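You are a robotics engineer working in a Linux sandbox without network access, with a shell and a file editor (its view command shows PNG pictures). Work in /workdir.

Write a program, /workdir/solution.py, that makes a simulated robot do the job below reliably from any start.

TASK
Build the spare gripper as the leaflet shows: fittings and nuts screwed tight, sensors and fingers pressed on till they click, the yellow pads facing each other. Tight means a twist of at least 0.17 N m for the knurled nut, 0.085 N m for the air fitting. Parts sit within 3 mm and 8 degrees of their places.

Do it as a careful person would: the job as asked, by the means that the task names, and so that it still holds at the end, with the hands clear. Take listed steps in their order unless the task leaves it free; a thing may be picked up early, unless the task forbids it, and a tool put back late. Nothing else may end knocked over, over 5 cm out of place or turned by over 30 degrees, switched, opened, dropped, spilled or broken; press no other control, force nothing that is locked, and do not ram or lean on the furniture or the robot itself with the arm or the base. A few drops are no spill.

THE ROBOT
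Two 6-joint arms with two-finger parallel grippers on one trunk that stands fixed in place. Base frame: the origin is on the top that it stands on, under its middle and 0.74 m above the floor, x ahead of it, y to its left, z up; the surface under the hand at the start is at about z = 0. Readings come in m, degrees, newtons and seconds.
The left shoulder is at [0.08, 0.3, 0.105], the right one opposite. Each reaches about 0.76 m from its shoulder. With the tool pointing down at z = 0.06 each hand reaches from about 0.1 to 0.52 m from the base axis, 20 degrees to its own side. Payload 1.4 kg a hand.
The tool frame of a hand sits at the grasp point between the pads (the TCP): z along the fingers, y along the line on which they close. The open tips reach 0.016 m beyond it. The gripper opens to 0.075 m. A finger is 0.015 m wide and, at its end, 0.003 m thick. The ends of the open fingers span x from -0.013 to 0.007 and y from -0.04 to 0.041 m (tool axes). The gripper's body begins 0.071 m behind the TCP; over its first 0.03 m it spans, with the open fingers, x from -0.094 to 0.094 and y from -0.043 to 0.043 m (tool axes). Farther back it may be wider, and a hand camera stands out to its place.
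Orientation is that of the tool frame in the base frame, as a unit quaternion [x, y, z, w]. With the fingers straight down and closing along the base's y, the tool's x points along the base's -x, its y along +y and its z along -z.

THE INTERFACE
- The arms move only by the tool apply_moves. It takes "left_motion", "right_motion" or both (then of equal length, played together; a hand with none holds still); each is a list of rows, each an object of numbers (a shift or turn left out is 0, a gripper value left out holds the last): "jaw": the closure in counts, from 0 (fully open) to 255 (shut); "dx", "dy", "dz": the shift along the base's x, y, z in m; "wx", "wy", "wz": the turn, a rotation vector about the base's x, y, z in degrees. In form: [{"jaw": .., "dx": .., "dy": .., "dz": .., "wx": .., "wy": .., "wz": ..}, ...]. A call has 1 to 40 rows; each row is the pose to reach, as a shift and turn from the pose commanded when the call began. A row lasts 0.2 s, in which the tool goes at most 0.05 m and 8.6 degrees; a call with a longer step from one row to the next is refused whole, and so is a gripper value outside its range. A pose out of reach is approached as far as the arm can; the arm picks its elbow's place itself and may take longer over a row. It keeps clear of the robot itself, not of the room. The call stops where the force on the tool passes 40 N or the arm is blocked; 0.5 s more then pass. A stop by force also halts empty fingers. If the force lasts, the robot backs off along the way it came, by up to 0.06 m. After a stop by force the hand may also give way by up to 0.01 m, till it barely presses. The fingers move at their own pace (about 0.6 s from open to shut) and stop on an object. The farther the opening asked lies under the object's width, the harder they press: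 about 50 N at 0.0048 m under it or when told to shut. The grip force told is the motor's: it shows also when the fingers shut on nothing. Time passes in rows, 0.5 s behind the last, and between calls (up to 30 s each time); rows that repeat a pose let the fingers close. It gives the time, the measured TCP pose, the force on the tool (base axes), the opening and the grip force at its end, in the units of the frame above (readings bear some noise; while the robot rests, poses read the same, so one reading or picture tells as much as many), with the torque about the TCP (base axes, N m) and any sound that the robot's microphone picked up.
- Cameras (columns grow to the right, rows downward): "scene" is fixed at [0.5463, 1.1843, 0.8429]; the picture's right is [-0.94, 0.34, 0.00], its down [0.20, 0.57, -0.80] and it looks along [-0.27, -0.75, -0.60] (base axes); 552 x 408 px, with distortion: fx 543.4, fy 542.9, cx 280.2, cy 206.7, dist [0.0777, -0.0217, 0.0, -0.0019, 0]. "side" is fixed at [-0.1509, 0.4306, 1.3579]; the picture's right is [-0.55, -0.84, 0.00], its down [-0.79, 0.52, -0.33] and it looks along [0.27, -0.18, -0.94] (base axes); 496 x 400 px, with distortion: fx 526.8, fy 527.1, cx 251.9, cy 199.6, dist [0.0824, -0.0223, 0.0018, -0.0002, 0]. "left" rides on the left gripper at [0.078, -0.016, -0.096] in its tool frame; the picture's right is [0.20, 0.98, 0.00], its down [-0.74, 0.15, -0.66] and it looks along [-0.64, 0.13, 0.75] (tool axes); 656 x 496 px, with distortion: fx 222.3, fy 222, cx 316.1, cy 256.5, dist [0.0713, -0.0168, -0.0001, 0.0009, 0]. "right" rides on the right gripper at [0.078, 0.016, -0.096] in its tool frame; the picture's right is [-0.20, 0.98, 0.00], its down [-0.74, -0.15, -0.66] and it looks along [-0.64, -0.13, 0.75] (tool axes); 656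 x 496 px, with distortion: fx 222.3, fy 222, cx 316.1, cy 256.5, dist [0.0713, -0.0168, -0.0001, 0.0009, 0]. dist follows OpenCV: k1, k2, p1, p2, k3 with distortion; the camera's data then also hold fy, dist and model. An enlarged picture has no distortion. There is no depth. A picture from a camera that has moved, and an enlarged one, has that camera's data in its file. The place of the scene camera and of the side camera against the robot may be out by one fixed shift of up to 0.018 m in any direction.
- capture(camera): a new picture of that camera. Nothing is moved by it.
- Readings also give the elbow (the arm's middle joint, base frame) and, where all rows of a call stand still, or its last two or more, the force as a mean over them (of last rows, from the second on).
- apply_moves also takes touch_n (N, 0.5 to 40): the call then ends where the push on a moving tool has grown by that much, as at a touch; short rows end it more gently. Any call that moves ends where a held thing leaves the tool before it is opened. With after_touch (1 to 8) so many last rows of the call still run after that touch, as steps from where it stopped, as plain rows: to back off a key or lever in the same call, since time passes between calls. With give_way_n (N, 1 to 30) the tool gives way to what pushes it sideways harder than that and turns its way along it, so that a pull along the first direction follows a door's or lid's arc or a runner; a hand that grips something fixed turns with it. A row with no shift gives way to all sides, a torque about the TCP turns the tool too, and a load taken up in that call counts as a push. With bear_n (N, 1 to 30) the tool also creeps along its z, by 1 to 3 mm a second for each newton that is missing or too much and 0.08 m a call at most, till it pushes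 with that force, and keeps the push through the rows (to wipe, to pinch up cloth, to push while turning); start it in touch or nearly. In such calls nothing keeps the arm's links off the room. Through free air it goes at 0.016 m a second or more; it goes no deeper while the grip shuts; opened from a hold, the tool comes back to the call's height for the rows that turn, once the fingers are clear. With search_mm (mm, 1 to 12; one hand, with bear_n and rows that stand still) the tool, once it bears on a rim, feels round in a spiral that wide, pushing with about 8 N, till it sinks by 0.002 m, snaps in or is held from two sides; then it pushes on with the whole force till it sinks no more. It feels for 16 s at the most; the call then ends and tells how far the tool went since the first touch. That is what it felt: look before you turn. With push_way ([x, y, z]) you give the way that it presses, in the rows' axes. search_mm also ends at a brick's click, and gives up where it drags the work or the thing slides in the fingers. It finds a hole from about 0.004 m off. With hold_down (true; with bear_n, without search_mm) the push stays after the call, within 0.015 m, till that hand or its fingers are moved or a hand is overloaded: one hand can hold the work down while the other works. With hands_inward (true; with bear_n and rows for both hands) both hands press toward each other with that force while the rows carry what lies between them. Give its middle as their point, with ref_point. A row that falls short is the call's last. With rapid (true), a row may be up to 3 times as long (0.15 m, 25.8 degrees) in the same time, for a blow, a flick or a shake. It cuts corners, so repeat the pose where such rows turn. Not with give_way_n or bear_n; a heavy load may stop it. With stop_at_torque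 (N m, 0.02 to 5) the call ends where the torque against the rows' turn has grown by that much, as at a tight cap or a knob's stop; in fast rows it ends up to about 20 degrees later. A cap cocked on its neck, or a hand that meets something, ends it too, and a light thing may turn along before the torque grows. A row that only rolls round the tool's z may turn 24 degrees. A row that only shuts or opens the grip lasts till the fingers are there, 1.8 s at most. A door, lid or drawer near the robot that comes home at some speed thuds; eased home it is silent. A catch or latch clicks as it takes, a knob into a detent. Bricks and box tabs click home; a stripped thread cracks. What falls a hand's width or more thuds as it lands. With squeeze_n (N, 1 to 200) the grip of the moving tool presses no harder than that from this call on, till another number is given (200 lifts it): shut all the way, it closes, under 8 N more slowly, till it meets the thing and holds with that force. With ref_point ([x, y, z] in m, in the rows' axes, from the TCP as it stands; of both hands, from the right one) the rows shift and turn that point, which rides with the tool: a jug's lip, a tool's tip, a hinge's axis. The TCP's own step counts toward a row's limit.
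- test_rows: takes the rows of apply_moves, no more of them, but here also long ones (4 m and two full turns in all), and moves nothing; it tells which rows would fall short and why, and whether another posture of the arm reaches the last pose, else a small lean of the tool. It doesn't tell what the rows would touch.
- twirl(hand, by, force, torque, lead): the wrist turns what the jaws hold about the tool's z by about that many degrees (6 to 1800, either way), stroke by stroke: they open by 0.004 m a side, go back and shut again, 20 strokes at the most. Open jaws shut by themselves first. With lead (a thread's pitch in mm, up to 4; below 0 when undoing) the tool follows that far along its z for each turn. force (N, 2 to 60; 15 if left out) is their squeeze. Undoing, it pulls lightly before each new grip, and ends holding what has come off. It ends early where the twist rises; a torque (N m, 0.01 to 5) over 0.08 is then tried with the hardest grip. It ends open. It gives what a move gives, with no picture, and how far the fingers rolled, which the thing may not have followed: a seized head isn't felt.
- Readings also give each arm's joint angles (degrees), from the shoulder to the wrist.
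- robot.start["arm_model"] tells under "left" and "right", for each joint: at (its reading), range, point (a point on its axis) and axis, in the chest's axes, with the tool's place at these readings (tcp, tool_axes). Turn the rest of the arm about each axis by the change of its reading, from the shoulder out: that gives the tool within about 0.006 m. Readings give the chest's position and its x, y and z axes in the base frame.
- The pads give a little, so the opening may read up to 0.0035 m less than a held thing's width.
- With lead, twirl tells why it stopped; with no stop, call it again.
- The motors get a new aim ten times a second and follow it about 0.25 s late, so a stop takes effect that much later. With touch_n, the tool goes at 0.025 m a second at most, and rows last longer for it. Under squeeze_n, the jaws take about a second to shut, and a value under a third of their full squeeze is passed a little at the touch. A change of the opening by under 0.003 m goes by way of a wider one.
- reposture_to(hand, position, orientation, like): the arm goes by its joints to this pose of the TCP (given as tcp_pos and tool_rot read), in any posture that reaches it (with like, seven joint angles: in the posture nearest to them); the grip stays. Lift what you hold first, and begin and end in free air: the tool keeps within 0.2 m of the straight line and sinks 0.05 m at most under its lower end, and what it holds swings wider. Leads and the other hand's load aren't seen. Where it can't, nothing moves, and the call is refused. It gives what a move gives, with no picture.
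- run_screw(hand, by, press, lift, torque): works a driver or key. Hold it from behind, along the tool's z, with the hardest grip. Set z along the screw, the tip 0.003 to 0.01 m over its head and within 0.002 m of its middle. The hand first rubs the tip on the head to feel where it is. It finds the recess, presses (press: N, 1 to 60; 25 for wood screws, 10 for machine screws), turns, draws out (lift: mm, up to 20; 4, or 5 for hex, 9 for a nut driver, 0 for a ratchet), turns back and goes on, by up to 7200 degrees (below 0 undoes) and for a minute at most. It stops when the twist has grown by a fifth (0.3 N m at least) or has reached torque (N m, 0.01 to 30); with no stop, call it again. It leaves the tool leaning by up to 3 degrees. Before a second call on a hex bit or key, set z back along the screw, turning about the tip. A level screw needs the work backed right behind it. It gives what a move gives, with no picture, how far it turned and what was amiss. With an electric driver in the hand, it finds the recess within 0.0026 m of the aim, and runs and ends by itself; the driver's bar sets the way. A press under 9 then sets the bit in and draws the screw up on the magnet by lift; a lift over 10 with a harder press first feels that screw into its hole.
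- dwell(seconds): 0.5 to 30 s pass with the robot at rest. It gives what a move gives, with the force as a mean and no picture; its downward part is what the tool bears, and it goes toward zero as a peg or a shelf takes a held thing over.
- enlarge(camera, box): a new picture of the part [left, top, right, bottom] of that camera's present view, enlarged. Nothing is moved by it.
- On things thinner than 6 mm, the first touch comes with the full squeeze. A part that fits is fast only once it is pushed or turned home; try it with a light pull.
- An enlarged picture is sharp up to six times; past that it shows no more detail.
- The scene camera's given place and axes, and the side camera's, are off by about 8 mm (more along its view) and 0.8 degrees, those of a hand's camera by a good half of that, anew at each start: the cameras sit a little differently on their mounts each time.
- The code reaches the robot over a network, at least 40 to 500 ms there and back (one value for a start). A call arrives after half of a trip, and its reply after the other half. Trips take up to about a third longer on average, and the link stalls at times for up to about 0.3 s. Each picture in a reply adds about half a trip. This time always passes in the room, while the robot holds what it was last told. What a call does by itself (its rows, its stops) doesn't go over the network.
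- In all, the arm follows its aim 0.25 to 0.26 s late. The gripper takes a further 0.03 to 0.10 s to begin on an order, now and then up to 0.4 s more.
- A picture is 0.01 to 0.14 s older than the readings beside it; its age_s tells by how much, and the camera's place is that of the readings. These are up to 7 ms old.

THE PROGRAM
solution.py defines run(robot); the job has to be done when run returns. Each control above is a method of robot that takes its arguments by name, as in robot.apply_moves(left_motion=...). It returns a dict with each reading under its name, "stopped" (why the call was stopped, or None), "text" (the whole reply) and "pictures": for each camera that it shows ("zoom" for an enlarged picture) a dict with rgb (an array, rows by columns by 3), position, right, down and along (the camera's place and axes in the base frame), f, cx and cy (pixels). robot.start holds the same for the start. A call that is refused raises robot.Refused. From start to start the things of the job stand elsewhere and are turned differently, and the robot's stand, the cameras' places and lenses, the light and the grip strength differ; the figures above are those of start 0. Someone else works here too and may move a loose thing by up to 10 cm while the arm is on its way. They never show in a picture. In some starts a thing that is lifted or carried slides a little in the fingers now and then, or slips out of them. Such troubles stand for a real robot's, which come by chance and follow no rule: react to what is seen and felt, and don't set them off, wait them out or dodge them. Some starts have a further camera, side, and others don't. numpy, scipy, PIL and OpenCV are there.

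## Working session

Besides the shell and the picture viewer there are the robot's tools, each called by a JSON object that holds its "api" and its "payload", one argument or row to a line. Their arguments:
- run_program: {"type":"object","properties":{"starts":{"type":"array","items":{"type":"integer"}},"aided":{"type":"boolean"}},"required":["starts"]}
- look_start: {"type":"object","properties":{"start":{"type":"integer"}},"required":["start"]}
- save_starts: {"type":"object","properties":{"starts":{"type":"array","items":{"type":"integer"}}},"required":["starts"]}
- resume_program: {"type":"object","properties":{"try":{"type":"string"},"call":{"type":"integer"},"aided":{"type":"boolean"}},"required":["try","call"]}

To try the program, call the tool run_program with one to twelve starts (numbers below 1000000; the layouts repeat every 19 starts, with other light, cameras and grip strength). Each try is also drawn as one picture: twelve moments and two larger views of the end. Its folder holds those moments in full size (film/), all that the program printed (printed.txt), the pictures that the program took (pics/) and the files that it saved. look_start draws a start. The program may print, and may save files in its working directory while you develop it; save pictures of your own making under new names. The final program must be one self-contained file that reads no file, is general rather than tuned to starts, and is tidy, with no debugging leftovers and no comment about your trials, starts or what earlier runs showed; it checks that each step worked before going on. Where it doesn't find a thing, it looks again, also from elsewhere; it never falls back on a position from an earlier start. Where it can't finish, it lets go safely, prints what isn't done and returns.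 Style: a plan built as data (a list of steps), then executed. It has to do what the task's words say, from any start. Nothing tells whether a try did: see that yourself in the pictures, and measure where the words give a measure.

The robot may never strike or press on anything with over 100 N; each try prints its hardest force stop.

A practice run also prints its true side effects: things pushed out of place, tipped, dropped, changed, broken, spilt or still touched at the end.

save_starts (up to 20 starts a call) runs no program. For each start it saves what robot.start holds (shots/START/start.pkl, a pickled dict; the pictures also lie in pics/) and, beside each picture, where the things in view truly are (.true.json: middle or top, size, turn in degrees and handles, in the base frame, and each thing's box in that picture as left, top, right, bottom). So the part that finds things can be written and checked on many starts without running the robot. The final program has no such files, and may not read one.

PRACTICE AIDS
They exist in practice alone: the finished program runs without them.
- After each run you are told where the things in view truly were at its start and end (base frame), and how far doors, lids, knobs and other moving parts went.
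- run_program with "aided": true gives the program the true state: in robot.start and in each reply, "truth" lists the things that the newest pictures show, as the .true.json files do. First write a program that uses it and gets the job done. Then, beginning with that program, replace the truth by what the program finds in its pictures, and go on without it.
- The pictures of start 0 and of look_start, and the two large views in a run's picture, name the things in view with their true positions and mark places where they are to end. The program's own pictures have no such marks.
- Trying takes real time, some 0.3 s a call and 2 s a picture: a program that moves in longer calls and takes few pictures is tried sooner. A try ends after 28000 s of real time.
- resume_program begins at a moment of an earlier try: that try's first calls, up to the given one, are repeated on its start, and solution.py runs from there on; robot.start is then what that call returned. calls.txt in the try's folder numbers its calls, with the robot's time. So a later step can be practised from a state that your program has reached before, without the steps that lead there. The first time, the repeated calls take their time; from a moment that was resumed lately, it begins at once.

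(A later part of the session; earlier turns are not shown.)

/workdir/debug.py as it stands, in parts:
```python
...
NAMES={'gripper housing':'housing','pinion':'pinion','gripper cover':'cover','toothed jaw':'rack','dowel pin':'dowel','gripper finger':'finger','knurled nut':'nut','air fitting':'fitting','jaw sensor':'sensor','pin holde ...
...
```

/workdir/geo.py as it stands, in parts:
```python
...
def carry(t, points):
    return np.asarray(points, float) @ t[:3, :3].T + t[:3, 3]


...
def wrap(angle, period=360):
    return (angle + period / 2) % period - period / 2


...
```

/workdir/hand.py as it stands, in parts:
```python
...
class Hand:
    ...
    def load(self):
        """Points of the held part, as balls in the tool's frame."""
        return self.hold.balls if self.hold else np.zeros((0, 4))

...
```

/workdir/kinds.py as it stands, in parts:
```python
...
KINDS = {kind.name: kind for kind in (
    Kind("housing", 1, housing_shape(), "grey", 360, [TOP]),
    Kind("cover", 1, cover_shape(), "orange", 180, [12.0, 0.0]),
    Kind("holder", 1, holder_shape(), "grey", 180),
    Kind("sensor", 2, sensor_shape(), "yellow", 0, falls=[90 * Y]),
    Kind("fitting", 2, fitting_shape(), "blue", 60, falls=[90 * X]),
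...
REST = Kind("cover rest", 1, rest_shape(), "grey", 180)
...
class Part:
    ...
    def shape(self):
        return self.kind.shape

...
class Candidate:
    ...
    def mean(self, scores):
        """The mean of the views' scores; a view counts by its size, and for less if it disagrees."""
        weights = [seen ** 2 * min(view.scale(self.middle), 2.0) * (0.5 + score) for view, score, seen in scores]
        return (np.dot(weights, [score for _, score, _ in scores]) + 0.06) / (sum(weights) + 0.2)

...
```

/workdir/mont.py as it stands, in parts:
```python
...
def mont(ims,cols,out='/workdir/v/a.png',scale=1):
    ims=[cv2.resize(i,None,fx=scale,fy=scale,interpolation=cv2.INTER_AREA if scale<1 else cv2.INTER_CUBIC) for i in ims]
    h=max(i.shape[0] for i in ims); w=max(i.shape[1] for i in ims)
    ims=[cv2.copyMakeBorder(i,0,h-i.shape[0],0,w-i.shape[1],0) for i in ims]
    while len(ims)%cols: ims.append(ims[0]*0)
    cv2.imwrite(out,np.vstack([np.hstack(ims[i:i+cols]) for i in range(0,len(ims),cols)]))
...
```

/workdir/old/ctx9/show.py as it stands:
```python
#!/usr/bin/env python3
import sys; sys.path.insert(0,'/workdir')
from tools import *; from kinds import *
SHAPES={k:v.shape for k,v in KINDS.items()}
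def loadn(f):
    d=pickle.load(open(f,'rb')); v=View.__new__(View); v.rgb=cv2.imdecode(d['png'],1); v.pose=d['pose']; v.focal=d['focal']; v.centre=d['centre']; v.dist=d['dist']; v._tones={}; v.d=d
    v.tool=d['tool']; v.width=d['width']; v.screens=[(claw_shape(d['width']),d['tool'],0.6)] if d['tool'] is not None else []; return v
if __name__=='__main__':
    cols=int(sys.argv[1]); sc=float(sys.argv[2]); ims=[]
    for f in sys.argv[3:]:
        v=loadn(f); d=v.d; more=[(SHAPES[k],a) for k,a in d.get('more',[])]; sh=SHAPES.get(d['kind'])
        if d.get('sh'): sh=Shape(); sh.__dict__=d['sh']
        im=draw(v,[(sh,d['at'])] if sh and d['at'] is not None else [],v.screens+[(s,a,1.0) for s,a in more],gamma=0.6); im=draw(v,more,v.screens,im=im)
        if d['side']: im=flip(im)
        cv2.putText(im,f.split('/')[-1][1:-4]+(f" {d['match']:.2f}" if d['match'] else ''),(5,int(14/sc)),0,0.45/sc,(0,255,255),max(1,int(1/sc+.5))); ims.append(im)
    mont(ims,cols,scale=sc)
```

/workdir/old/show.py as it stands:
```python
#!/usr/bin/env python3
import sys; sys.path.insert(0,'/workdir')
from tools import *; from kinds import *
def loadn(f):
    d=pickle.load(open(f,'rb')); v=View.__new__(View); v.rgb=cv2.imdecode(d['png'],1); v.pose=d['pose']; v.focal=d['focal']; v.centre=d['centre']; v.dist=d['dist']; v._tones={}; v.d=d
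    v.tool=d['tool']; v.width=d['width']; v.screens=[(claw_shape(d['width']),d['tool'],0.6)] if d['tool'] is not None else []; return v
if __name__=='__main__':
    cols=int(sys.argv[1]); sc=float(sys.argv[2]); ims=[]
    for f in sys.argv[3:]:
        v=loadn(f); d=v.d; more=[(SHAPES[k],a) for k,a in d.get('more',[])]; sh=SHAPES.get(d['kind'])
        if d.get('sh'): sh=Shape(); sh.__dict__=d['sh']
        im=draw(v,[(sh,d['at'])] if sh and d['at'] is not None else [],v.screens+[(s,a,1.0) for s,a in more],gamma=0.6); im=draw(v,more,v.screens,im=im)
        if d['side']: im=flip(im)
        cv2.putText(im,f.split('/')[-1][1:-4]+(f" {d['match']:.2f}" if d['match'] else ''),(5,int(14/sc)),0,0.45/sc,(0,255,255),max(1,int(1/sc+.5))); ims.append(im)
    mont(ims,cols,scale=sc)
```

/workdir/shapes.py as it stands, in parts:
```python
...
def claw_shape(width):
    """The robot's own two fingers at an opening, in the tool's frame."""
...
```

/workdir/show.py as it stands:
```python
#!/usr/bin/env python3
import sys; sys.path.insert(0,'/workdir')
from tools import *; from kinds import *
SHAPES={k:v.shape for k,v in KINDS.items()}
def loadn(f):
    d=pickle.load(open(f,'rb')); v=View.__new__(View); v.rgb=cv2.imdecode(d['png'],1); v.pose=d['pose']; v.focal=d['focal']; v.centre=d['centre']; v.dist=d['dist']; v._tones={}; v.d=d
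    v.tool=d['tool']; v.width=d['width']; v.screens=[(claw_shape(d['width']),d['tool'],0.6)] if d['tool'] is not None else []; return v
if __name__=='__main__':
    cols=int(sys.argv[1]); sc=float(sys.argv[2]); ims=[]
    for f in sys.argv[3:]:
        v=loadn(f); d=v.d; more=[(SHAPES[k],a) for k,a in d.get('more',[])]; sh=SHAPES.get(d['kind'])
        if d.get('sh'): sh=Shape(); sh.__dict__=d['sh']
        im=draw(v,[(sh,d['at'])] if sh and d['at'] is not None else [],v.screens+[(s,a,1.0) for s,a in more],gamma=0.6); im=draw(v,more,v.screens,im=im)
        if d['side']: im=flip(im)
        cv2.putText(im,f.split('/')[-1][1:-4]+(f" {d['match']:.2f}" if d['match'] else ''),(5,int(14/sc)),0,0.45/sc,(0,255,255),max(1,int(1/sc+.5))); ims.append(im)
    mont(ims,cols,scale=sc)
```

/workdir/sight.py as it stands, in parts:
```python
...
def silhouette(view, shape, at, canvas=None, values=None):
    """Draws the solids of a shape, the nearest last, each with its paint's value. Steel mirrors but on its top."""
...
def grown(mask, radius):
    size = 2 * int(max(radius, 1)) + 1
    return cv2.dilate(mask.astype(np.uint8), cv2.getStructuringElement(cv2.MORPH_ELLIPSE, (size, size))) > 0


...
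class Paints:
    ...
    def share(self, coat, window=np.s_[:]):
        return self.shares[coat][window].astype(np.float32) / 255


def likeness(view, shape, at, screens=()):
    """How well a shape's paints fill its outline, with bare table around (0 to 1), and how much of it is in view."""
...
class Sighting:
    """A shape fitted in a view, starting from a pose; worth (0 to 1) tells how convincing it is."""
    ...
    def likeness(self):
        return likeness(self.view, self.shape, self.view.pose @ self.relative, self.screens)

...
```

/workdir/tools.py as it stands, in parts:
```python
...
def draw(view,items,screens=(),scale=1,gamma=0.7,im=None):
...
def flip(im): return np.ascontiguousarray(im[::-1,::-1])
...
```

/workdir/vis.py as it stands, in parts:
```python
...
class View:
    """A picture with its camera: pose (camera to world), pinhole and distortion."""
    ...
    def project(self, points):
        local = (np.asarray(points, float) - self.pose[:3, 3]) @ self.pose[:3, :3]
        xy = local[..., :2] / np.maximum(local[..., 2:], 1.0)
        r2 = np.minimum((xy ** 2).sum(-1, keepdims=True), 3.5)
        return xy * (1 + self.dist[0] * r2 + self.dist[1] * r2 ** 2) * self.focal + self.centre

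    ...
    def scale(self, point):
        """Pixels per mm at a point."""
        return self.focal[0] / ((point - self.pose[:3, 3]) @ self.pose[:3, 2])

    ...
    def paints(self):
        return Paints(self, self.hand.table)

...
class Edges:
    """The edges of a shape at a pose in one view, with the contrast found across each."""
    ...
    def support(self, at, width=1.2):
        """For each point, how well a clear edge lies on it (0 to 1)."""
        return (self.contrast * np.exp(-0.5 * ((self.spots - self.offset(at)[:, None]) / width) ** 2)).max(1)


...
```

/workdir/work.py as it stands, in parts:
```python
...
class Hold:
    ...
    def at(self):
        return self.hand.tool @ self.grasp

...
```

```bash
cd /workdir; cat > t60.py <<'EOF'
from off import *
import show
class H_: pass
def data(run):
    for f in sorted(glob.glob(f'runs/{run}_start*/n*_inspect.pkl')):
        v=show.loadn(f); w=View.__new__(View); w.__dict__=v.__dict__; d=v.d; w.hand=H_(); w.hand.table=d['table']; w.screens=[(claw_shape(round(v.width)),v.tool,0.6)]
        K=KINDS[d['kind']]; scr=[(KINDS[k[0]].shape if k else REST.shape,a,0.5) for k,a in d['screens']]
        T=[t for t in d['truth'] if NAMES.get(t['name'])==K.name]; mid=carry(d['guess'],K.middle)
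        dist,t=min(((np.linalg.norm(np.multiply(t['centre'],1000)[:2]-mid[:2]),t) for t in T),key=lambda x:x[0]) if T else (999,None)
        pos=dist<12 and (t['tilt']>45)==(not K.stances[d['stance']].upright)
        yield f,w,K,d,scr,pos,dist
if __name__=='__main__':
  ims=[]
  for f,v,K,d,scr,pos,dist in data('029'):
    s=Sighting(v,K.shape,d['at'],(4,4,2,1,1,10),1.0,scr)
    im=flip(show.draw(v,[(K.shape,d['at'])],v.screens,gamma=0.7)); h,w=im.shape[:2]; im=cv2.resize(im[:,max((w-h)//2,0):(w+h)//2],(130,130),interpolation=cv2.INTER_AREA)
    cv2.putText(im,f"{K.name[:3]}{d['stance']} {100*d['worth']:.0f}>{100*s.match:.0f},{100*s.worth:.0f}",(2,12),0,0.42,(0,255,0) if pos else (0,0,255),1); ims.append((pos,K.name,im))
  ims.sort(key=lambda x:x[:2]); print(len(ims),sum(x[0] for x in ims)); show.mont([x[2] for x in ims if not x[0] or x[1]=='dowel'],11,scale=1)
EOF
python3 t60.py
```

```text
Traceback (most recent call last):
  File "/workdir/t60.py", line 16, in <module>
    im=flip(show.draw(v,[(K.shape,d['at'])],v.screens,gamma=0.7)); h,w=im.shape[:2]; im=cv2.resize(im[:,max((w-h)//2,0):(w+h)//2],(130,130),interpolation=cv2.INTER_AREA)
       ^^^^
NameError: name 'flip' is not defined
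```

View /workdir/v/a.png

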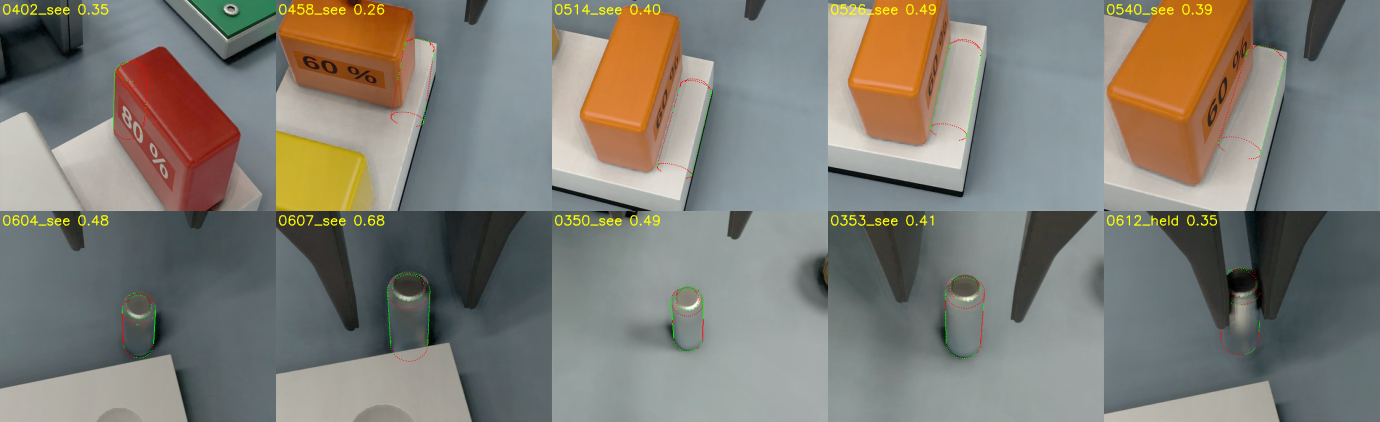

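```bash
cd /workdir && sed -i 's/im=flip(/im=show.flip(/' t60.py && python3 t60.py
```

```text
114 67
```

View /workdir/v/a.png

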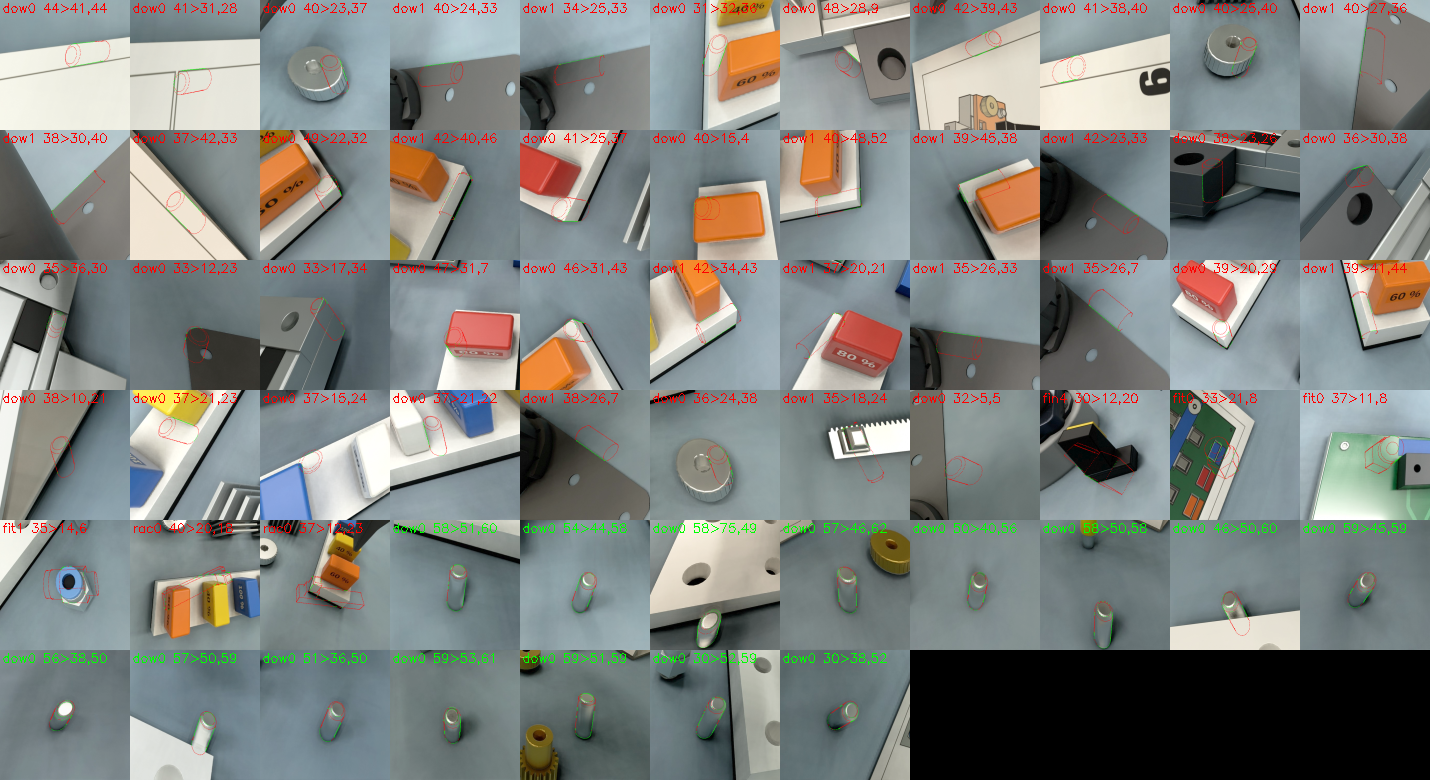

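```bash
cd /workdir && cat > t61.py <<'EOF'
from t60 import *
def feats(v,K,at,scr):
    sc=v.scale(at[:3,3]); blur=2.0 if sc>3 else 1.0; w=max(1.5,0.4*sc)
    e=Edges(v,K.shape,at,3*w,v.screens+scr,blur); sup=e.support(at,w)
    if len(sup)<10: return [0]*5
    ang=np.degrees(np.arctan2(e.normals[:,1],e.normals[:,0])); 
    sect=[]
    for a in range(0,180,15):
        k=np.abs(wrap(ang-a,180))<30; sect.append((sup[k].sum()+1.0)/(k.sum()+2.0))
    c=e.pixels-e.pixels.mean(0); ang=np.degrees(np.arctan2(c[:,1],c[:,0])); s2=[]
    for a in range(0,360,30):
        k=np.abs(wrap(ang-a))<60; s2.append((sup[k].sum()+1.0)/(k.sum()+2.0))
    own=silhouette(v,K.shape,at); rim=grown(own,6*sc)&~grown(own,2*sc)&v.paints.free
    for o,wh,_ in scr: rim&=~grown(silhouette(v,o,wh),2*sc)
    bare=(v.paints.share('bare')[rim].sum()+10)/(rim.sum()+20)
    return [sup.mean(),min(sect),min(s2),bare,likeness(v,K.shape,at,scr)[0]]
R=[]
for f,v,K,d,scr,pos,dist in data('029'): R.append((pos,K.name+str(d['stance']),f[14:23],feats(v,K,d['at'],scr)))
pickle.dump(R,open('v/feat.pk','wb'))
for name in sorted({r[1] for r in R}):
    for pos in (0,1):
        F=np.array([r[3] for r in R if r[1]==name and r[0]==pos])
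        if len(F):
            P=np.c_[F,F[:,0]*F[:,3]**.5,(F[:,2]*F[:,3])**.5,(F[:,2]*F[:,3]*F[:,4])**(1/3)]
            print(name,'POS min' if pos else 'neg max',len(F),P.min(0) if pos else P.max(0),'med',np.median(P,0)[-3:])
EOF
python3 t61.py
```

```text
Traceback (most recent call last):
  File "/workdir/t61.py", line 18, in <module>
    for f,v,K,d,scr,pos,dist in data('029'): R.append((pos,K.name+str(d['stance']),f[14:23],feats(v,K,d['at'],scr)))
                                                                                            ~~~~~^^^^^^^^^^^^^^^^^
  File "/workdir/t61.py", line 4, in feats
    e=Edges(v,K.shape,at,3*w,v.screens+scr,blur); sup=e.support(at,w)
                                                      ~~~~~~~~~^^^^^^
  File "solution.py", line 284, in support
    return (self.contrast * np.exp(-0.5 * ((self.spots - self.offset(at)[:, None]) / width) ** 2)).max(1)
                                            ^^^^^^^^^^
AttributeError: 'Edges' object has no attribute 'spots'
```

```bash
cd /workdir && sed -i 's/e=Edges(v,K.shape,at,3\*w,v.screens+scr,blur); sup=e.support(at,w)/e=Edges(v,K.shape,at,3*w,v.screens+scr,blur); sup=e.support(at,w) if len(e.points) else []/; s/return \[0\]\*5/print("few",K.name); return [0]*5/' t61.py && python3 t61.py
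```

```text
few cover
few housing
few cover
few housing
few housing
few housing
cover0 POS min 2 [0. 0. 0. 0. 0. 0. 0. 0.] med [0. 0. 0.]
dowel0 neg max 26 [0.47 0.27 0.23 0.78 0.66 0.29 0.28 0.36] med [0.18 0.15 0.19]
dowel0 POS min 15 [0.39 0.32 0.22 0.27 0.32 0.38 0.44 0.4 ] med [0.47 0.56 0.6 ]
dowel1 neg max 15 [0.5  0.36 0.29 0.6  0.57 0.37 0.39 0.45] med [0.22 0.12 0.16]
finger0 POS min 5 [0.17 0.07 0.04 0.55 0.25 0.13 0.15 0.18] med [0.74 0.79 0.78]
finger1 POS min 1 [0.84 0.41 0.78 0.91 0.79 0.8  0.84 0.82] med [0.8  0.84 0.82]
finger4 neg max 1 [0.14 0.07 0.02 0.46 0.33 0.09 0.1  0.15] med [0.09 0.1  0.15]
fitting0 neg max 2 [0.25 0.21 0.21 0.2  0.06 0.11 0.21 0.11] med [0.09 0.14 0.08]
fitting0 POS min 12 [0.49 0.35 0.25 0.76 0.52 0.43 0.44 0.49] med [0.64 0.69 0.69]
fitting1 neg max 1 [0.18 0.06 0.1  0.94 0.03 0.17 0.31 0.14] med [0.17 0.31 0.14]
fitting1 POS min 1 [0.63 0.53 0.57 0.92 0.8  0.6  0.72 0.75] med [0.6  0.72 0.75]
housing0 POS min 9 [0. 0. 0. 0. 0. 0. 0. 0.] med [0.65 0.67 0.57]
nut0 POS min 2 [0.72 0.64 0.59 0.8  0.59 0.68 0.74 0.69] med [0.69 0.74 0.72]
pinion0 POS min 2 [0.81 0.72 0.71 0.93 0.7  0.78 0.81 0.79] med [0.81 0.82 0.79]
rack0 neg max 2 [0.16 0.13 0.12 0.71 0.43 0.11 0.23 0.28] med [0.09 0.2  0.22]
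rack0 POS min 15 [0.47 0.2  0.09 0.71 0.66 0.42 0.29 0.42] med [0.53 0.63 0.67]
sensor0 POS min 3 [0.61 0.48 0.42 0.86 0.8  0.59 0.63 0.71] med [0.65 0.75 0.76]
```

```bash
cd /workdir && cat > t62.py <<'EOF'
from t60 import *
ims=[]; F=pickle.load(open('v/feat.pk','rb'))
for (f,v,K,d,scr,pos,dist),r in zip(data('029'),F):
    if pos and (K.name=='dowel' and len(ims)<8 or K.name in('rack','finger','fitting') and r[3][2]<0.3):
        at=d['at']; c=v.project(carry(at,K.middle)); sc=v.scale(at[:3,3]); Z_=230/(2.2*K.reach*sc); M=np.array([[Z_,0,115-Z_*c[0]],[0,Z_,115-Z_*c[1]]]); im=cv2.warpAffine(v.rgb[:,:,::-1].copy(),M,(230,230),flags=cv2.INTER_CUBIC)
        e=Edges(v,K.shape,at,6,v.screens+scr,2.0)
        for p,s in list(zip(e.pixels,e.support(at,0.4*sc)))[::2]: cv2.circle(im,tuple(int(x) for x in (p@M[:,:2].T+M[:,2]).round()),1,(0,255,0) if s>.4 else (0,0,255),-1)
        im=show.flip(im); cv2.putText(im,f"{f[14:17]} {r[3][0]:.2f} {r[3][2]:.2f}",(2,12),0,0.42,(255,0,0),1); ims.append(im)
show.mont(ims,6,scale=1)
EOF
python3 t62.py
```

```text
(no output)
```

View /workdir/v/a.png

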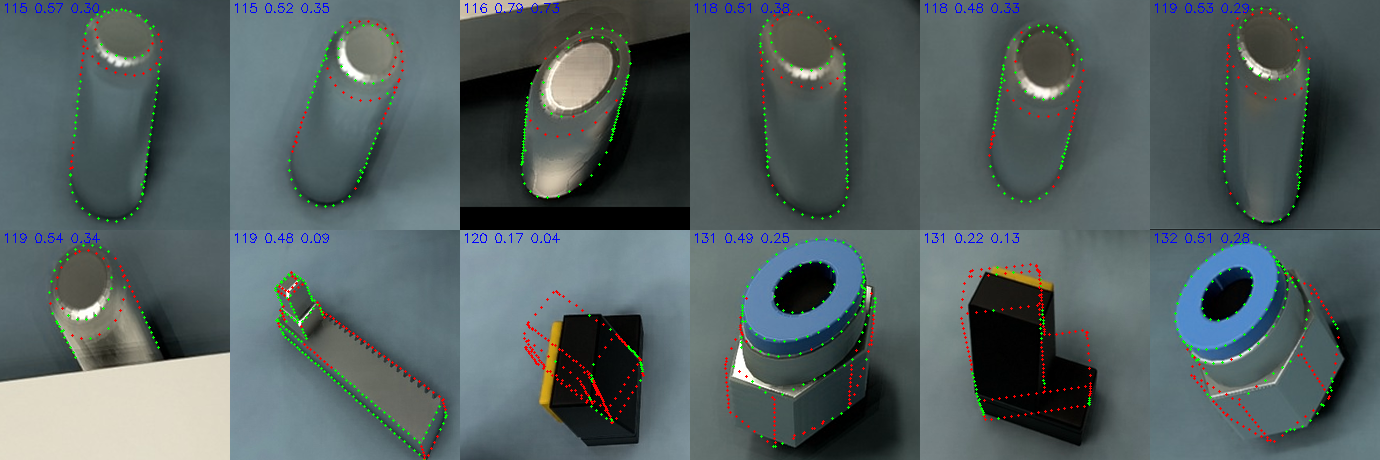

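```bash
cd /workdir && cat > t63.py <<'EOF'
import pickle,numpy as np,itertools
np.set_printoptions(precision=2,suppress=True,linewidth=200)
R=[r for r in pickle.load(open('v/feat.pk','rb')) if r[3][0]>0 and not (r[0] and r[1]=='finger0' and r[3][0]<0.3)]
F=np.log(np.array([r[3] for r in R])); pos=np.array([r[0] for r in R],bool); lying=np.array([r[1][-1]!='0' for r in R]); out=[]
for w in itertools.product((0,1,2,3),(0,1,2),(0,1),(0,1,2),(0,1)):
    w=np.array(w,float)
    if not w.sum(): continue
    s=np.exp(F@w/w.sum()); a=np.sort(s[pos]); b=np.sort(s[~pos&~lying])[::-1]; c=np.sort(s[~pos&lying])[::-1]
    out.append(((a[:3].mean()-b[:3].mean())/s[pos].std(),w,a[:4],b[:3],c[:3]))
for o in sorted(out,key=lambda o:-o[0])[:6]+[o for o in out if o[1][1]==o[1][2]==0 and o[1][0] in(1,2) and o[1][3]==1]: print('%.2f'%o[0],*o[1:])
EOF
python3 t63.py
```

```text
1.85 [2. 1. 1. 2. 1.] [0.48 0.49 0.49 0.5 ] [0.36 0.3  0.3 ] [0.46 0.38 0.28]
1.83 [3. 1. 1. 2. 1.] [0.48 0.49 0.49 0.5 ] [0.36 0.3  0.3 ] [0.46 0.39 0.3 ]
1.79 [2. 2. 1. 2. 1.] [0.44 0.48 0.48 0.48] [0.34 0.29 0.28] [0.45 0.35 0.27]
1.76 [1. 1. 1. 2. 1.] [0.44 0.49 0.49 0.5 ] [0.36 0.3  0.3 ] [0.45 0.37 0.27]
1.72 [1. 2. 1. 2. 1.] [0.43 0.45 0.48 0.49] [0.33 0.29 0.27] [0.44 0.33 0.26]
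1.70 [3. 2. 1. 2. 1.] [0.45 0.47 0.47 0.48] [0.34 0.29 0.28] [0.45 0.36 0.28]
1.06 [1. 0. 0. 1. 0.] [0.46 0.59 0.61 0.61] [0.49 0.47 0.44] [0.52 0.46 0.44]
0.97 [1. 0. 0. 1. 1.] [0.41 0.61 0.62 0.62] [0.51 0.46 0.45] [0.53 0.48 0.45]
1.26 [2. 0. 0. 1. 0.] [0.52 0.53 0.55 0.56] [0.44 0.42 0.41] [0.51 0.46 0.44]
1.26 [2. 0. 0. 1. 1.] [0.48 0.56 0.57 0.58] [0.47 0.42 0.42] [0.53 0.47 0.42]
```

```bash
cd /workdir && cat modules.txt && wc -l $(cat modules.txt) && cat find.py && cat mk.py && cat x5.py && cat debug.py
```

```text
geo.py vis.py shapes.py sight.py kinds.py arm.py hand.py room.py find.py route.py plan.py work.py
    73 geo.py
   261 vis.py
   103 shapes.py
   205 sight.py
   180 kinds.py
    76 arm.py
   220 hand.py
   183 room.py
   189 find.py
   115 route.py
    47 plan.py
   405 work.py
  2057 total
from room import *

TABLE = (-40, 640, -640, 640)
# Tool poses from which the left hand overlooks its side (x, y, z, yaw, lean); the right hand mirrors them.
SURVEY = [(360, 290, 235, 0, 20), (340, 130, 235, -25, 20), (180, 130, 185, -100, 13), (215, 170, 175, -40, 7),
          (350, 300, 190, 65, 22), (225, 330, 130, 100, 15), (235, 300, 165, 0, 5)]
GROUPS = [("housing", "cover", "holder"), ("nut", "pinion", "fitting"), ("sensor", "finger"), ("rack", "dowel")]


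class Finder:
    """Finds the parts in the hand cameras' pictures."""

    def __init__(self, room):
        self.room, self.missing = room, [kind for kind in KINDS.values() for _ in range(kind.count)]
        self.misses, self.clues, self.random = [], [], np.random.default_rng(0)

    def survey(self):
        """The first look at the table."""
        views = []
        for hand in self.room.hands:
            for index, (x, y, z, yaw, lean) in enumerate(SURVEY):
                hand.swing([upright((x, y * hand.sign, z), yaw * hand.sign, lean)], opening=OPEN)
                if not index:
                    hand.find_camera()
                views.append(hand.look())
            hand.table = table_colour(views[-len(SURVEY):])
        self.calibrate(views)
        self.take_stock(views, TABLE)
        self.missing = [kind for kind in self.missing if kind.name != "holder"]

    def calibrate(self, views):
        """Learns the arms' errors from the parts of striking colour, which even a single view shows well."""
        marks = {}
        for names in (("cover",), ("sensor",), ("nut", "pinion"), ("fitting",)):
            found = [c for view in views for kind in map(KINDS.get, names)
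                     for c in spot(kind, kind.stances[:1], [view.hand.place(view)], TABLE, marks, 3, 3.0) if c.worth > 0.55]
            for candidate in sorted(found, key=lambda c: -c.worth):
                sighting = candidate.sightings[0]
                view = sighting.view.hand.place(sighting.view)
                at = view.pose @ sighting.relative
                apart = {part: np.linalg.norm(part.at[:2, 3] - at[:2, 3]) for part in marks}
                alike = sorted((part for part in marks if part.kind is candidate.kind), key=apart.get)
                known = next((part for part in alike if view not in marks[part] and part.learn(sighting, 20)), None)
                if known:
                    marks[known].append(view)
                elif len(alike) < candidate.kind.count and candidate.worth > 0.6 and min(apart.values(), default=99) > 25:
                    part = Part(candidate.kind, self.room.calibration)
                    part.put(at, candidate.stance)
                    part.learn(sighting)
                    marks[part] = [view]

    def take_stock(self, views, area, dropped=None):
        """Adds the missing parts that the views show: those that clearly stand upright, then those that a close look bears out."""
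        for sure in (True, False):
            for names in GROUPS:
                looks = 8
                for candidate in self.candidates(views, area, names, dropped, sure):
                    if candidate.kind not in self.missing or any(map(candidate.clashes, self.room.parts)):
                        continue
                    if candidate.worth > 0.6:
                        self.add(candidate)
                    elif not sure and looks and candidate.worth > 0.3:
                        looks -= 1
                        self.inspect(candidate)
            self.room.clutter.carve([view.hand.place(view) for view in views], self.room.parts)

    def candidates(self, views, area, names, dropped, upright):
        """The guesses at missing parts of some kinds, the best first."""
        for view in views:
            view.hand.place(view)
        found = [candidate for kind in map(KINDS.get, names) if kind in self.missing
                 for candidate in spot(kind, kind.stances[:1] if upright and kind is not dropped else kind.stances, views, area,
                                       self.room.parts, self.missing.count(kind) + (18 if kind.name == "dowel" else 3))]
        for candidate in found:
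            candidate.worth -= 0.12 * (candidate.stance is not candidate.kind.stances[0] and candidate.kind is not dropped)
            candidate.worth -= 0.15 * self.missed(candidate)
        return sorted(found, key=lambda candidate: -candidate.worth)

    def missed(self, candidate):
        """How often a part of this kind was looked for in vain at this place."""
        return sum(kind is candidate.kind and np.linalg.norm(place - candidate.middle) < 12 for kind, place in self.misses)

    def inspect(self, candidate):
        """Takes a close look at a doubtful candidate from a safe distance, and adds the part if it is there."""
        kind, room = candidate.kind, self.room
        points = carry(candidate.at, kind.shape.points[::len(kind.shape.points) // 12])
        options = sorted(self.vantages(), key=lambda option: -self.shown(*option, points, 70 + kind.reach).sum())
        for hand, tool in options[:3]:
            if self.visit(hand, tool):
                view = hand.look(candidate.middle, 2.2 * kind.reach + 50)
                sighting = seek(view, kind.shape, candidate.at, (4, 4, 2, 1, 1, 10), 12, candidate.screens)
                note("inspect", view, kind.shape, sighting.at, sighting.match, screens=[([k for k, v in SHAPES.items() if v is s], a) for s, a, _ in candidate.screens], stance=kind.stances.index(candidate.stance), guess=candidate.at, worth=candidate.worth, table=hand.table, truth=ROBOT.truths[0])
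                say("inspect", kind.name, kind.stances.index(candidate.stance), candidate.middle, round(candidate.worth, 2), "->", round(sighting.match, 2), round(sighting.worth, 2), true_gap(candidate))
                break
        self.misses.append((kind, candidate.middle))

    def add(self, candidate):
        room = self.room
        part = Part(candidate.kind, room.calibration, candidate.worth)
        part.put(candidate.at, candidate.stance, (6, 6, 10))
        for sighting in candidate.sightings:
            if sighting.worth > 0.5 and sighting.seen > 0.7:
                part.learn(sighting, 20)
        room.parts.append(part)
        self.missing.remove(part.kind)
        say("found", part.kind.name, part.kind.stances.index(part.stance), part.middle, round(yaw_of(part.at)), round(part.worth, 2), true_gap(part))
        if part.stance is KINDS["cover"].stances[0] and not room.all(REST.name):
            rest = Part(REST, room.calibration)
            rest.put(part.at, REST.stances[0], (0, 0, 0))
            room.parts.append(rest)

    def forget(self, part, place):
        """Counts a part as missing near a place; what was taken for it is clutter till the table is seen there."""
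        self.missing.append(part.kind)
        self.clues.append((part.kind, place, part not in self.room.parts))
        if part in self.room.parts:
            self.room.parts.remove(part)
            self.room.clutter.heights[self.room.clutter.under(part)] = 30
            self.misses.append((part.kind, part.middle))

    def require(self, *names):
        """Makes sure that the lost parts are found again, and that a part of each of these kinds is known."""
        while self.clues:
            if self.clues[0][0] in self.missing:
                self.search(*self.clues[0])
            self.clues.pop(0)
        for name in names:
            if not self.room.all(name):
                self.search(next(kind for kind in self.missing if kind.name == name))

    def search(self, kind, near=None, dropped=False):
        """Looks for a missing part from new places: round a point if one is given, then all over the table."""
        rounds = [] if near is None else [(near[0] + np.array([-r, r]), near[1] + np.array([-r, r]), count)
                                          for r, count in ((125, 4), (230, 7))]
        before = self.missing.count(kind)
        for xs, ys, count in rounds + [(TABLE[:2], TABLE[2:], 14)] * 3:
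            area = (*np.clip(xs, *TABLE[:2]), *np.clip(ys, *TABLE[2:]))
            self.take_stock(self.overlook(area, count), area, kind if dropped else None)
            if self.missing.count(kind) < before:
                return
        raise Hopeless(f"the {kind.name} can't be found")

    def vantages(self):
        """Hands and tool poses all over the table that are well clear of everything."""
        options = []
        for hand in self.room.hands:
            polars = self.random.uniform((-120, 110, 90, -35, 0, -105), (120, 480, 240, 0, 0, 105), (1200, 6))
            tools = np.array([hand.chain.tool(polar) for polar in polars])
            tools = tools[hand.margin(tools) > 4]
            options += [(hand, tool) for tool in tools[np.minimum(*self.room.clearance(hand, tools, OPEN)) > 30]]
        return options

    def shown(self, hand, tool, points, enough):
        """How well a hand's camera would show each point (0 to 1); nearer than enough is no better."""
        hand.lens.pose = tool @ hand.mount()
        eye, pixels = hand.lens.pose[:3, 3], hand.lens.project(points)
        shown = ((pixels > np.add(WIDE[:2], 25)) & (pixels < np.subtract(WIDE[2:], 25))).all(1)
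        for shape, at, reach in [(claw_shape(OPEN), tool, np.inf)] + [(p.shape, p.at, p.kind.reach + 30) for p in self.large()]:
            close = shown & (np.linalg.norm(points - at[:3, 3], axis=1) < reach)
            if close.any():
                shown[close] = ~shape.hides(carry(inv(at), eye), carry(inv(at), points[close]), 3)
        return shown * np.minimum(enough / np.linalg.norm(points - eye, axis=1), 1) ** 2

    def large(self):
        return [part for part in self.room.parts if part.kind.name in GROUPS[0]]

    def visit(self, hand, tool):
        """Takes a hand to a pose for a look; tells whether it got there."""
        with suppress(Blocked):
            self.room.park(self.room.other(hand))
            self.room.travel(hand, tool, None if hand.hold else OPEN)
            return True

    def overlook(self, area, count):
        """Views that together show an area well, each part of it from several sides, and most of all the nooks."""
        cells = np.mgrid[area[0]:area[1]:16, area[2]:area[3]:16, 12:13].reshape(3, -1).T.astype(float)
        need = 1.0 * (self.room.clutter.distance(cells + 60 * Z) > 0) + 0.3
        for part in self.large():
            need += 6 * (part.shape.distance(carry(inv(part.at), cells)) < 25)
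        options, chosen = [(hand, tool, self.shown(hand, tool, cells, 250)) for hand, tool in self.vantages()], []
        for _ in range(count):
            apart = lambda tool: min([np.linalg.norm(tool[:3, 3] - other[:3, 3]) for _, other in chosen] + [110])
            hand, tool, shown = max(options, key=lambda option: option[2] @ need * apart(option[1]))
            chosen.append((hand, tool))
            need = need * (1 - 0.7 * shown)
        chosen.sort(key=lambda choice: (choice[0].sign, choice[0].chain.polar(choice[1])[0]))
        views = [hand.look() for hand, tool in chosen if self.visit(hand, tool)]
        for view in views: note("over", view, more=[], n=id(view))
        return views
#!/usr/bin/env python3
import sys,re
mods=open('/workdir/modules.txt').read().split()
src=''
for f in mods+['debug.py']+sys.argv[1:]:
    t=open('/workdir/'+f).read(); t=re.sub(r'^from (%s) import \*\n'%'|'.join(m[:-3] for m in mods),'',t,flags=re.M); src+=t+'\n\n'
open('/workdir/solution.py','w').write(src); compile(src,'s','exec')
def verdict(robot):
    robot.capture(camera='scene')
    say('VERDICT',' '.join(f"{s.kind[:3]}{truth_of(s).split(' H ')[0][4:].replace(' yaw ','y').replace(' tilt ','t').replace(' ',',')}" for s in PLAN))
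def steps(B,which):
    for i in which:
        step=PLAN[i]; checkpoint(B,str(i)); say('=====',step.name,f'cpu {time.process_time():.0f}')
        try: B.carry_out(step)
        except Exception as e:
            say('FAILED',e,[f'{f.name}:{f.lineno}' for f in traceback.extract_tb(e.__traceback__)]); print('failed',step.name,e); return
    for h in B.room.hands: B.room.park(h)
    say('DONE',f'cpu {time.process_time():.0f}'); print('done'); verdict(ROBOT)
def run(robot):
    robot=begin(robot); B=Builder(robot); B.finder.survey(); steps(B,range(14))
import pickle, sys, time, copy, os
np.set_printoptions(precision=2,suppress=True,linewidth=200)
class Counted:
    def __init__(s,robot): s.__dict__.update(robot=robot,n=0,start=robot.start,Refused=robot.Refused,t=0,truth=robot.start.get('truth'),truths=[robot.start.get('truth') or []])
    def __getattr__(s,name):
        f=getattr(s.robot,name)
        def call(**kw):
            try: r=f(**kw)
            finally: s.n+=1
            s.t=r.get('time_s',s.t)
            if r.get('truth'): s.truth=r['truth']; s.truths[1:]=[r['truth']]
            return r
        return call
SHAPES={k:v.shape for k,v in KINDS.items()}
ROBOT=None; NOTE=[0]
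def say(*a): print(f'[{ROBOT.n} {ROBOT.t:.0f}s]',*a,file=open('log.txt','a'),flush=True)
def note(tag,view,shape=None,at=None,match=None,**kw):
    if ROBOT is None: return
    NOTE[0]+=1; name=f'n{ROBOT.n:04d}_{tag}'+(f'{NOTE[0]}' if tag=='over' else '')
    kind=[k for k,v in SHAPES.items() if v is shape]
    d=dict(pose=view.pose,focal=view.focal,centre=view.centre,dist=view.dist,png=cv2.imencode('.jpg',view.rgb,[1,93])[1],kind=kind[0] if kind else None,sh=None if kind or shape is None else shape.__dict__,at=at,match=match,tool=getattr(view,'tool',None),width=getattr(view,'width',None),side=getattr(getattr(view,'hand',None),'side',None),**kw)
    pickle.dump(d,open(name+'.pkl','wb'))
def extra(reply):
    keys=('time_s','left_','right_','chest'); return ' | '.join(l for l in reply['text'].split('\n') if not l.startswith(keys) and 'joints allow' not in l)
def state(h,tag=''):
    say(tag,'p',h.tool[:3,3],'lag',gap(h.read,h.aim)[:3].round(1),'f',h.force,'tq',h.torque,f'w {h.width:.1f} g {h.squeeze:.0f}',extra(h.reply))
NAMES={'gripper housing':'housing','pinion':'pinion','gripper cover':'cover','toothed jaw':'rack','dowel pin':'dowel','gripper finger':'finger','knurled nut':'nut','air fitting':'fitting','jaw sensor':'sensor','pin holder':'holder'}
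def true_things(truth=None):
    out={}
    for t in truth or ROBOT.truth:
        if t['name'] in NAMES:
            k=NAMES[t['name']]; at=flat(t['centre'][0]*1000,t['centre'][1]*1000,t['foot_top_z'][0]*1000,t['yaw'])
            out.setdefault(k,[]).append(at@flat(0,2.5,TOP) if k=='housing' else at)
    return out
class Pk(pickle.Pickler):
    def persistent_id(s,o):
        if isinstance(o,Counted): return ('robot',)
        if isinstance(o,type) and globals().get(o.__name__) is o and o.__module__ in ('<run_path>','__main__'): return ('cls',o.__name__)
        if isinstance(o,Kind) and (KINDS.get(o.name) is o or o is REST): return ('kind',o.name)
        if isinstance(o,Stance): return next((('stance',k.name,i) for k in KINDS.values() for i,st in enumerate(k.stances) if st is o),None)
        if isinstance(o,Shape):
            for k,v in SHAPES.items():
                if v is o: return ('shape',k)
        if type(o).__name__=='function' and '<locals>' in o.__qualname__: return ('none',)
class Up(pickle.Unpickler):
    def persistent_load(s,p): return ROBOT if p[0]=='robot' else globals()[p[1]] if p[0]=='cls' else SHAPES[p[1]] if p[0]=='shape' else KINDS.get(p[1],REST) if p[0]=='kind' else KINDS[p[1]].stances[p[2]] if p[0]=='stance' else None
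def checkpoint(obj,tag):
    Pk(open(f'ck_{tag}.pk','wb')).dump((ROBOT.n,obj)); say('CHECKPOINT',tag)
def restore(path):
    ROBOT.n,obj=Up(open('/workdir/runs/'+path,'rb')).load(); return obj
def begin(robot):
    global ROBOT
    ROBOT=Counted(robot); return ROBOT

import traceback
def P_(t): return flat(t['centre'][0]*1000,t['centre'][1]*1000,t['foot_top_z'][0]*1000,t['yaw'])
def true_gap(part):
    T=[t for tr in ROBOT.truths[-1:]+ROBOT.truths[:1] for t in tr if NAMES.get(t['name'])==part.kind.name]
    if not T: return ''
    t=min(T,key=lambda t:np.linalg.norm(np.multiply(t['centre'],1000)-part.middle)); return f"true {(np.multiply(t['centre'],1000)-part.middle)[:2].round(1)} yaw {t['yaw']} tilt {t['tilt']}"
def truth_of(step):
    T=ROBOT.truth or []; H=[t for t in T if t['name']=='gripper housing']; M=[t for t in T if NAMES.get(t['name'])==step.kind]
    if not H or not M: return ''
    Hh=P_(H[0])@flat(0,2.5,TOP); t=min(M,key=lambda t:np.linalg.norm((inv(Hh)@P_(t))[:3,3]-step.site[:3,3])); r=inv(Hh)@P_(t)
    return f"TRUE {(r[:3,3]-step.site[:3,3]).round(1)} yaw {yaw_of(inv(step.site)@r):.0f} tilt {t['tilt']} H {H[0]['centre'][:2]} {H[0]['yaw']}"
```

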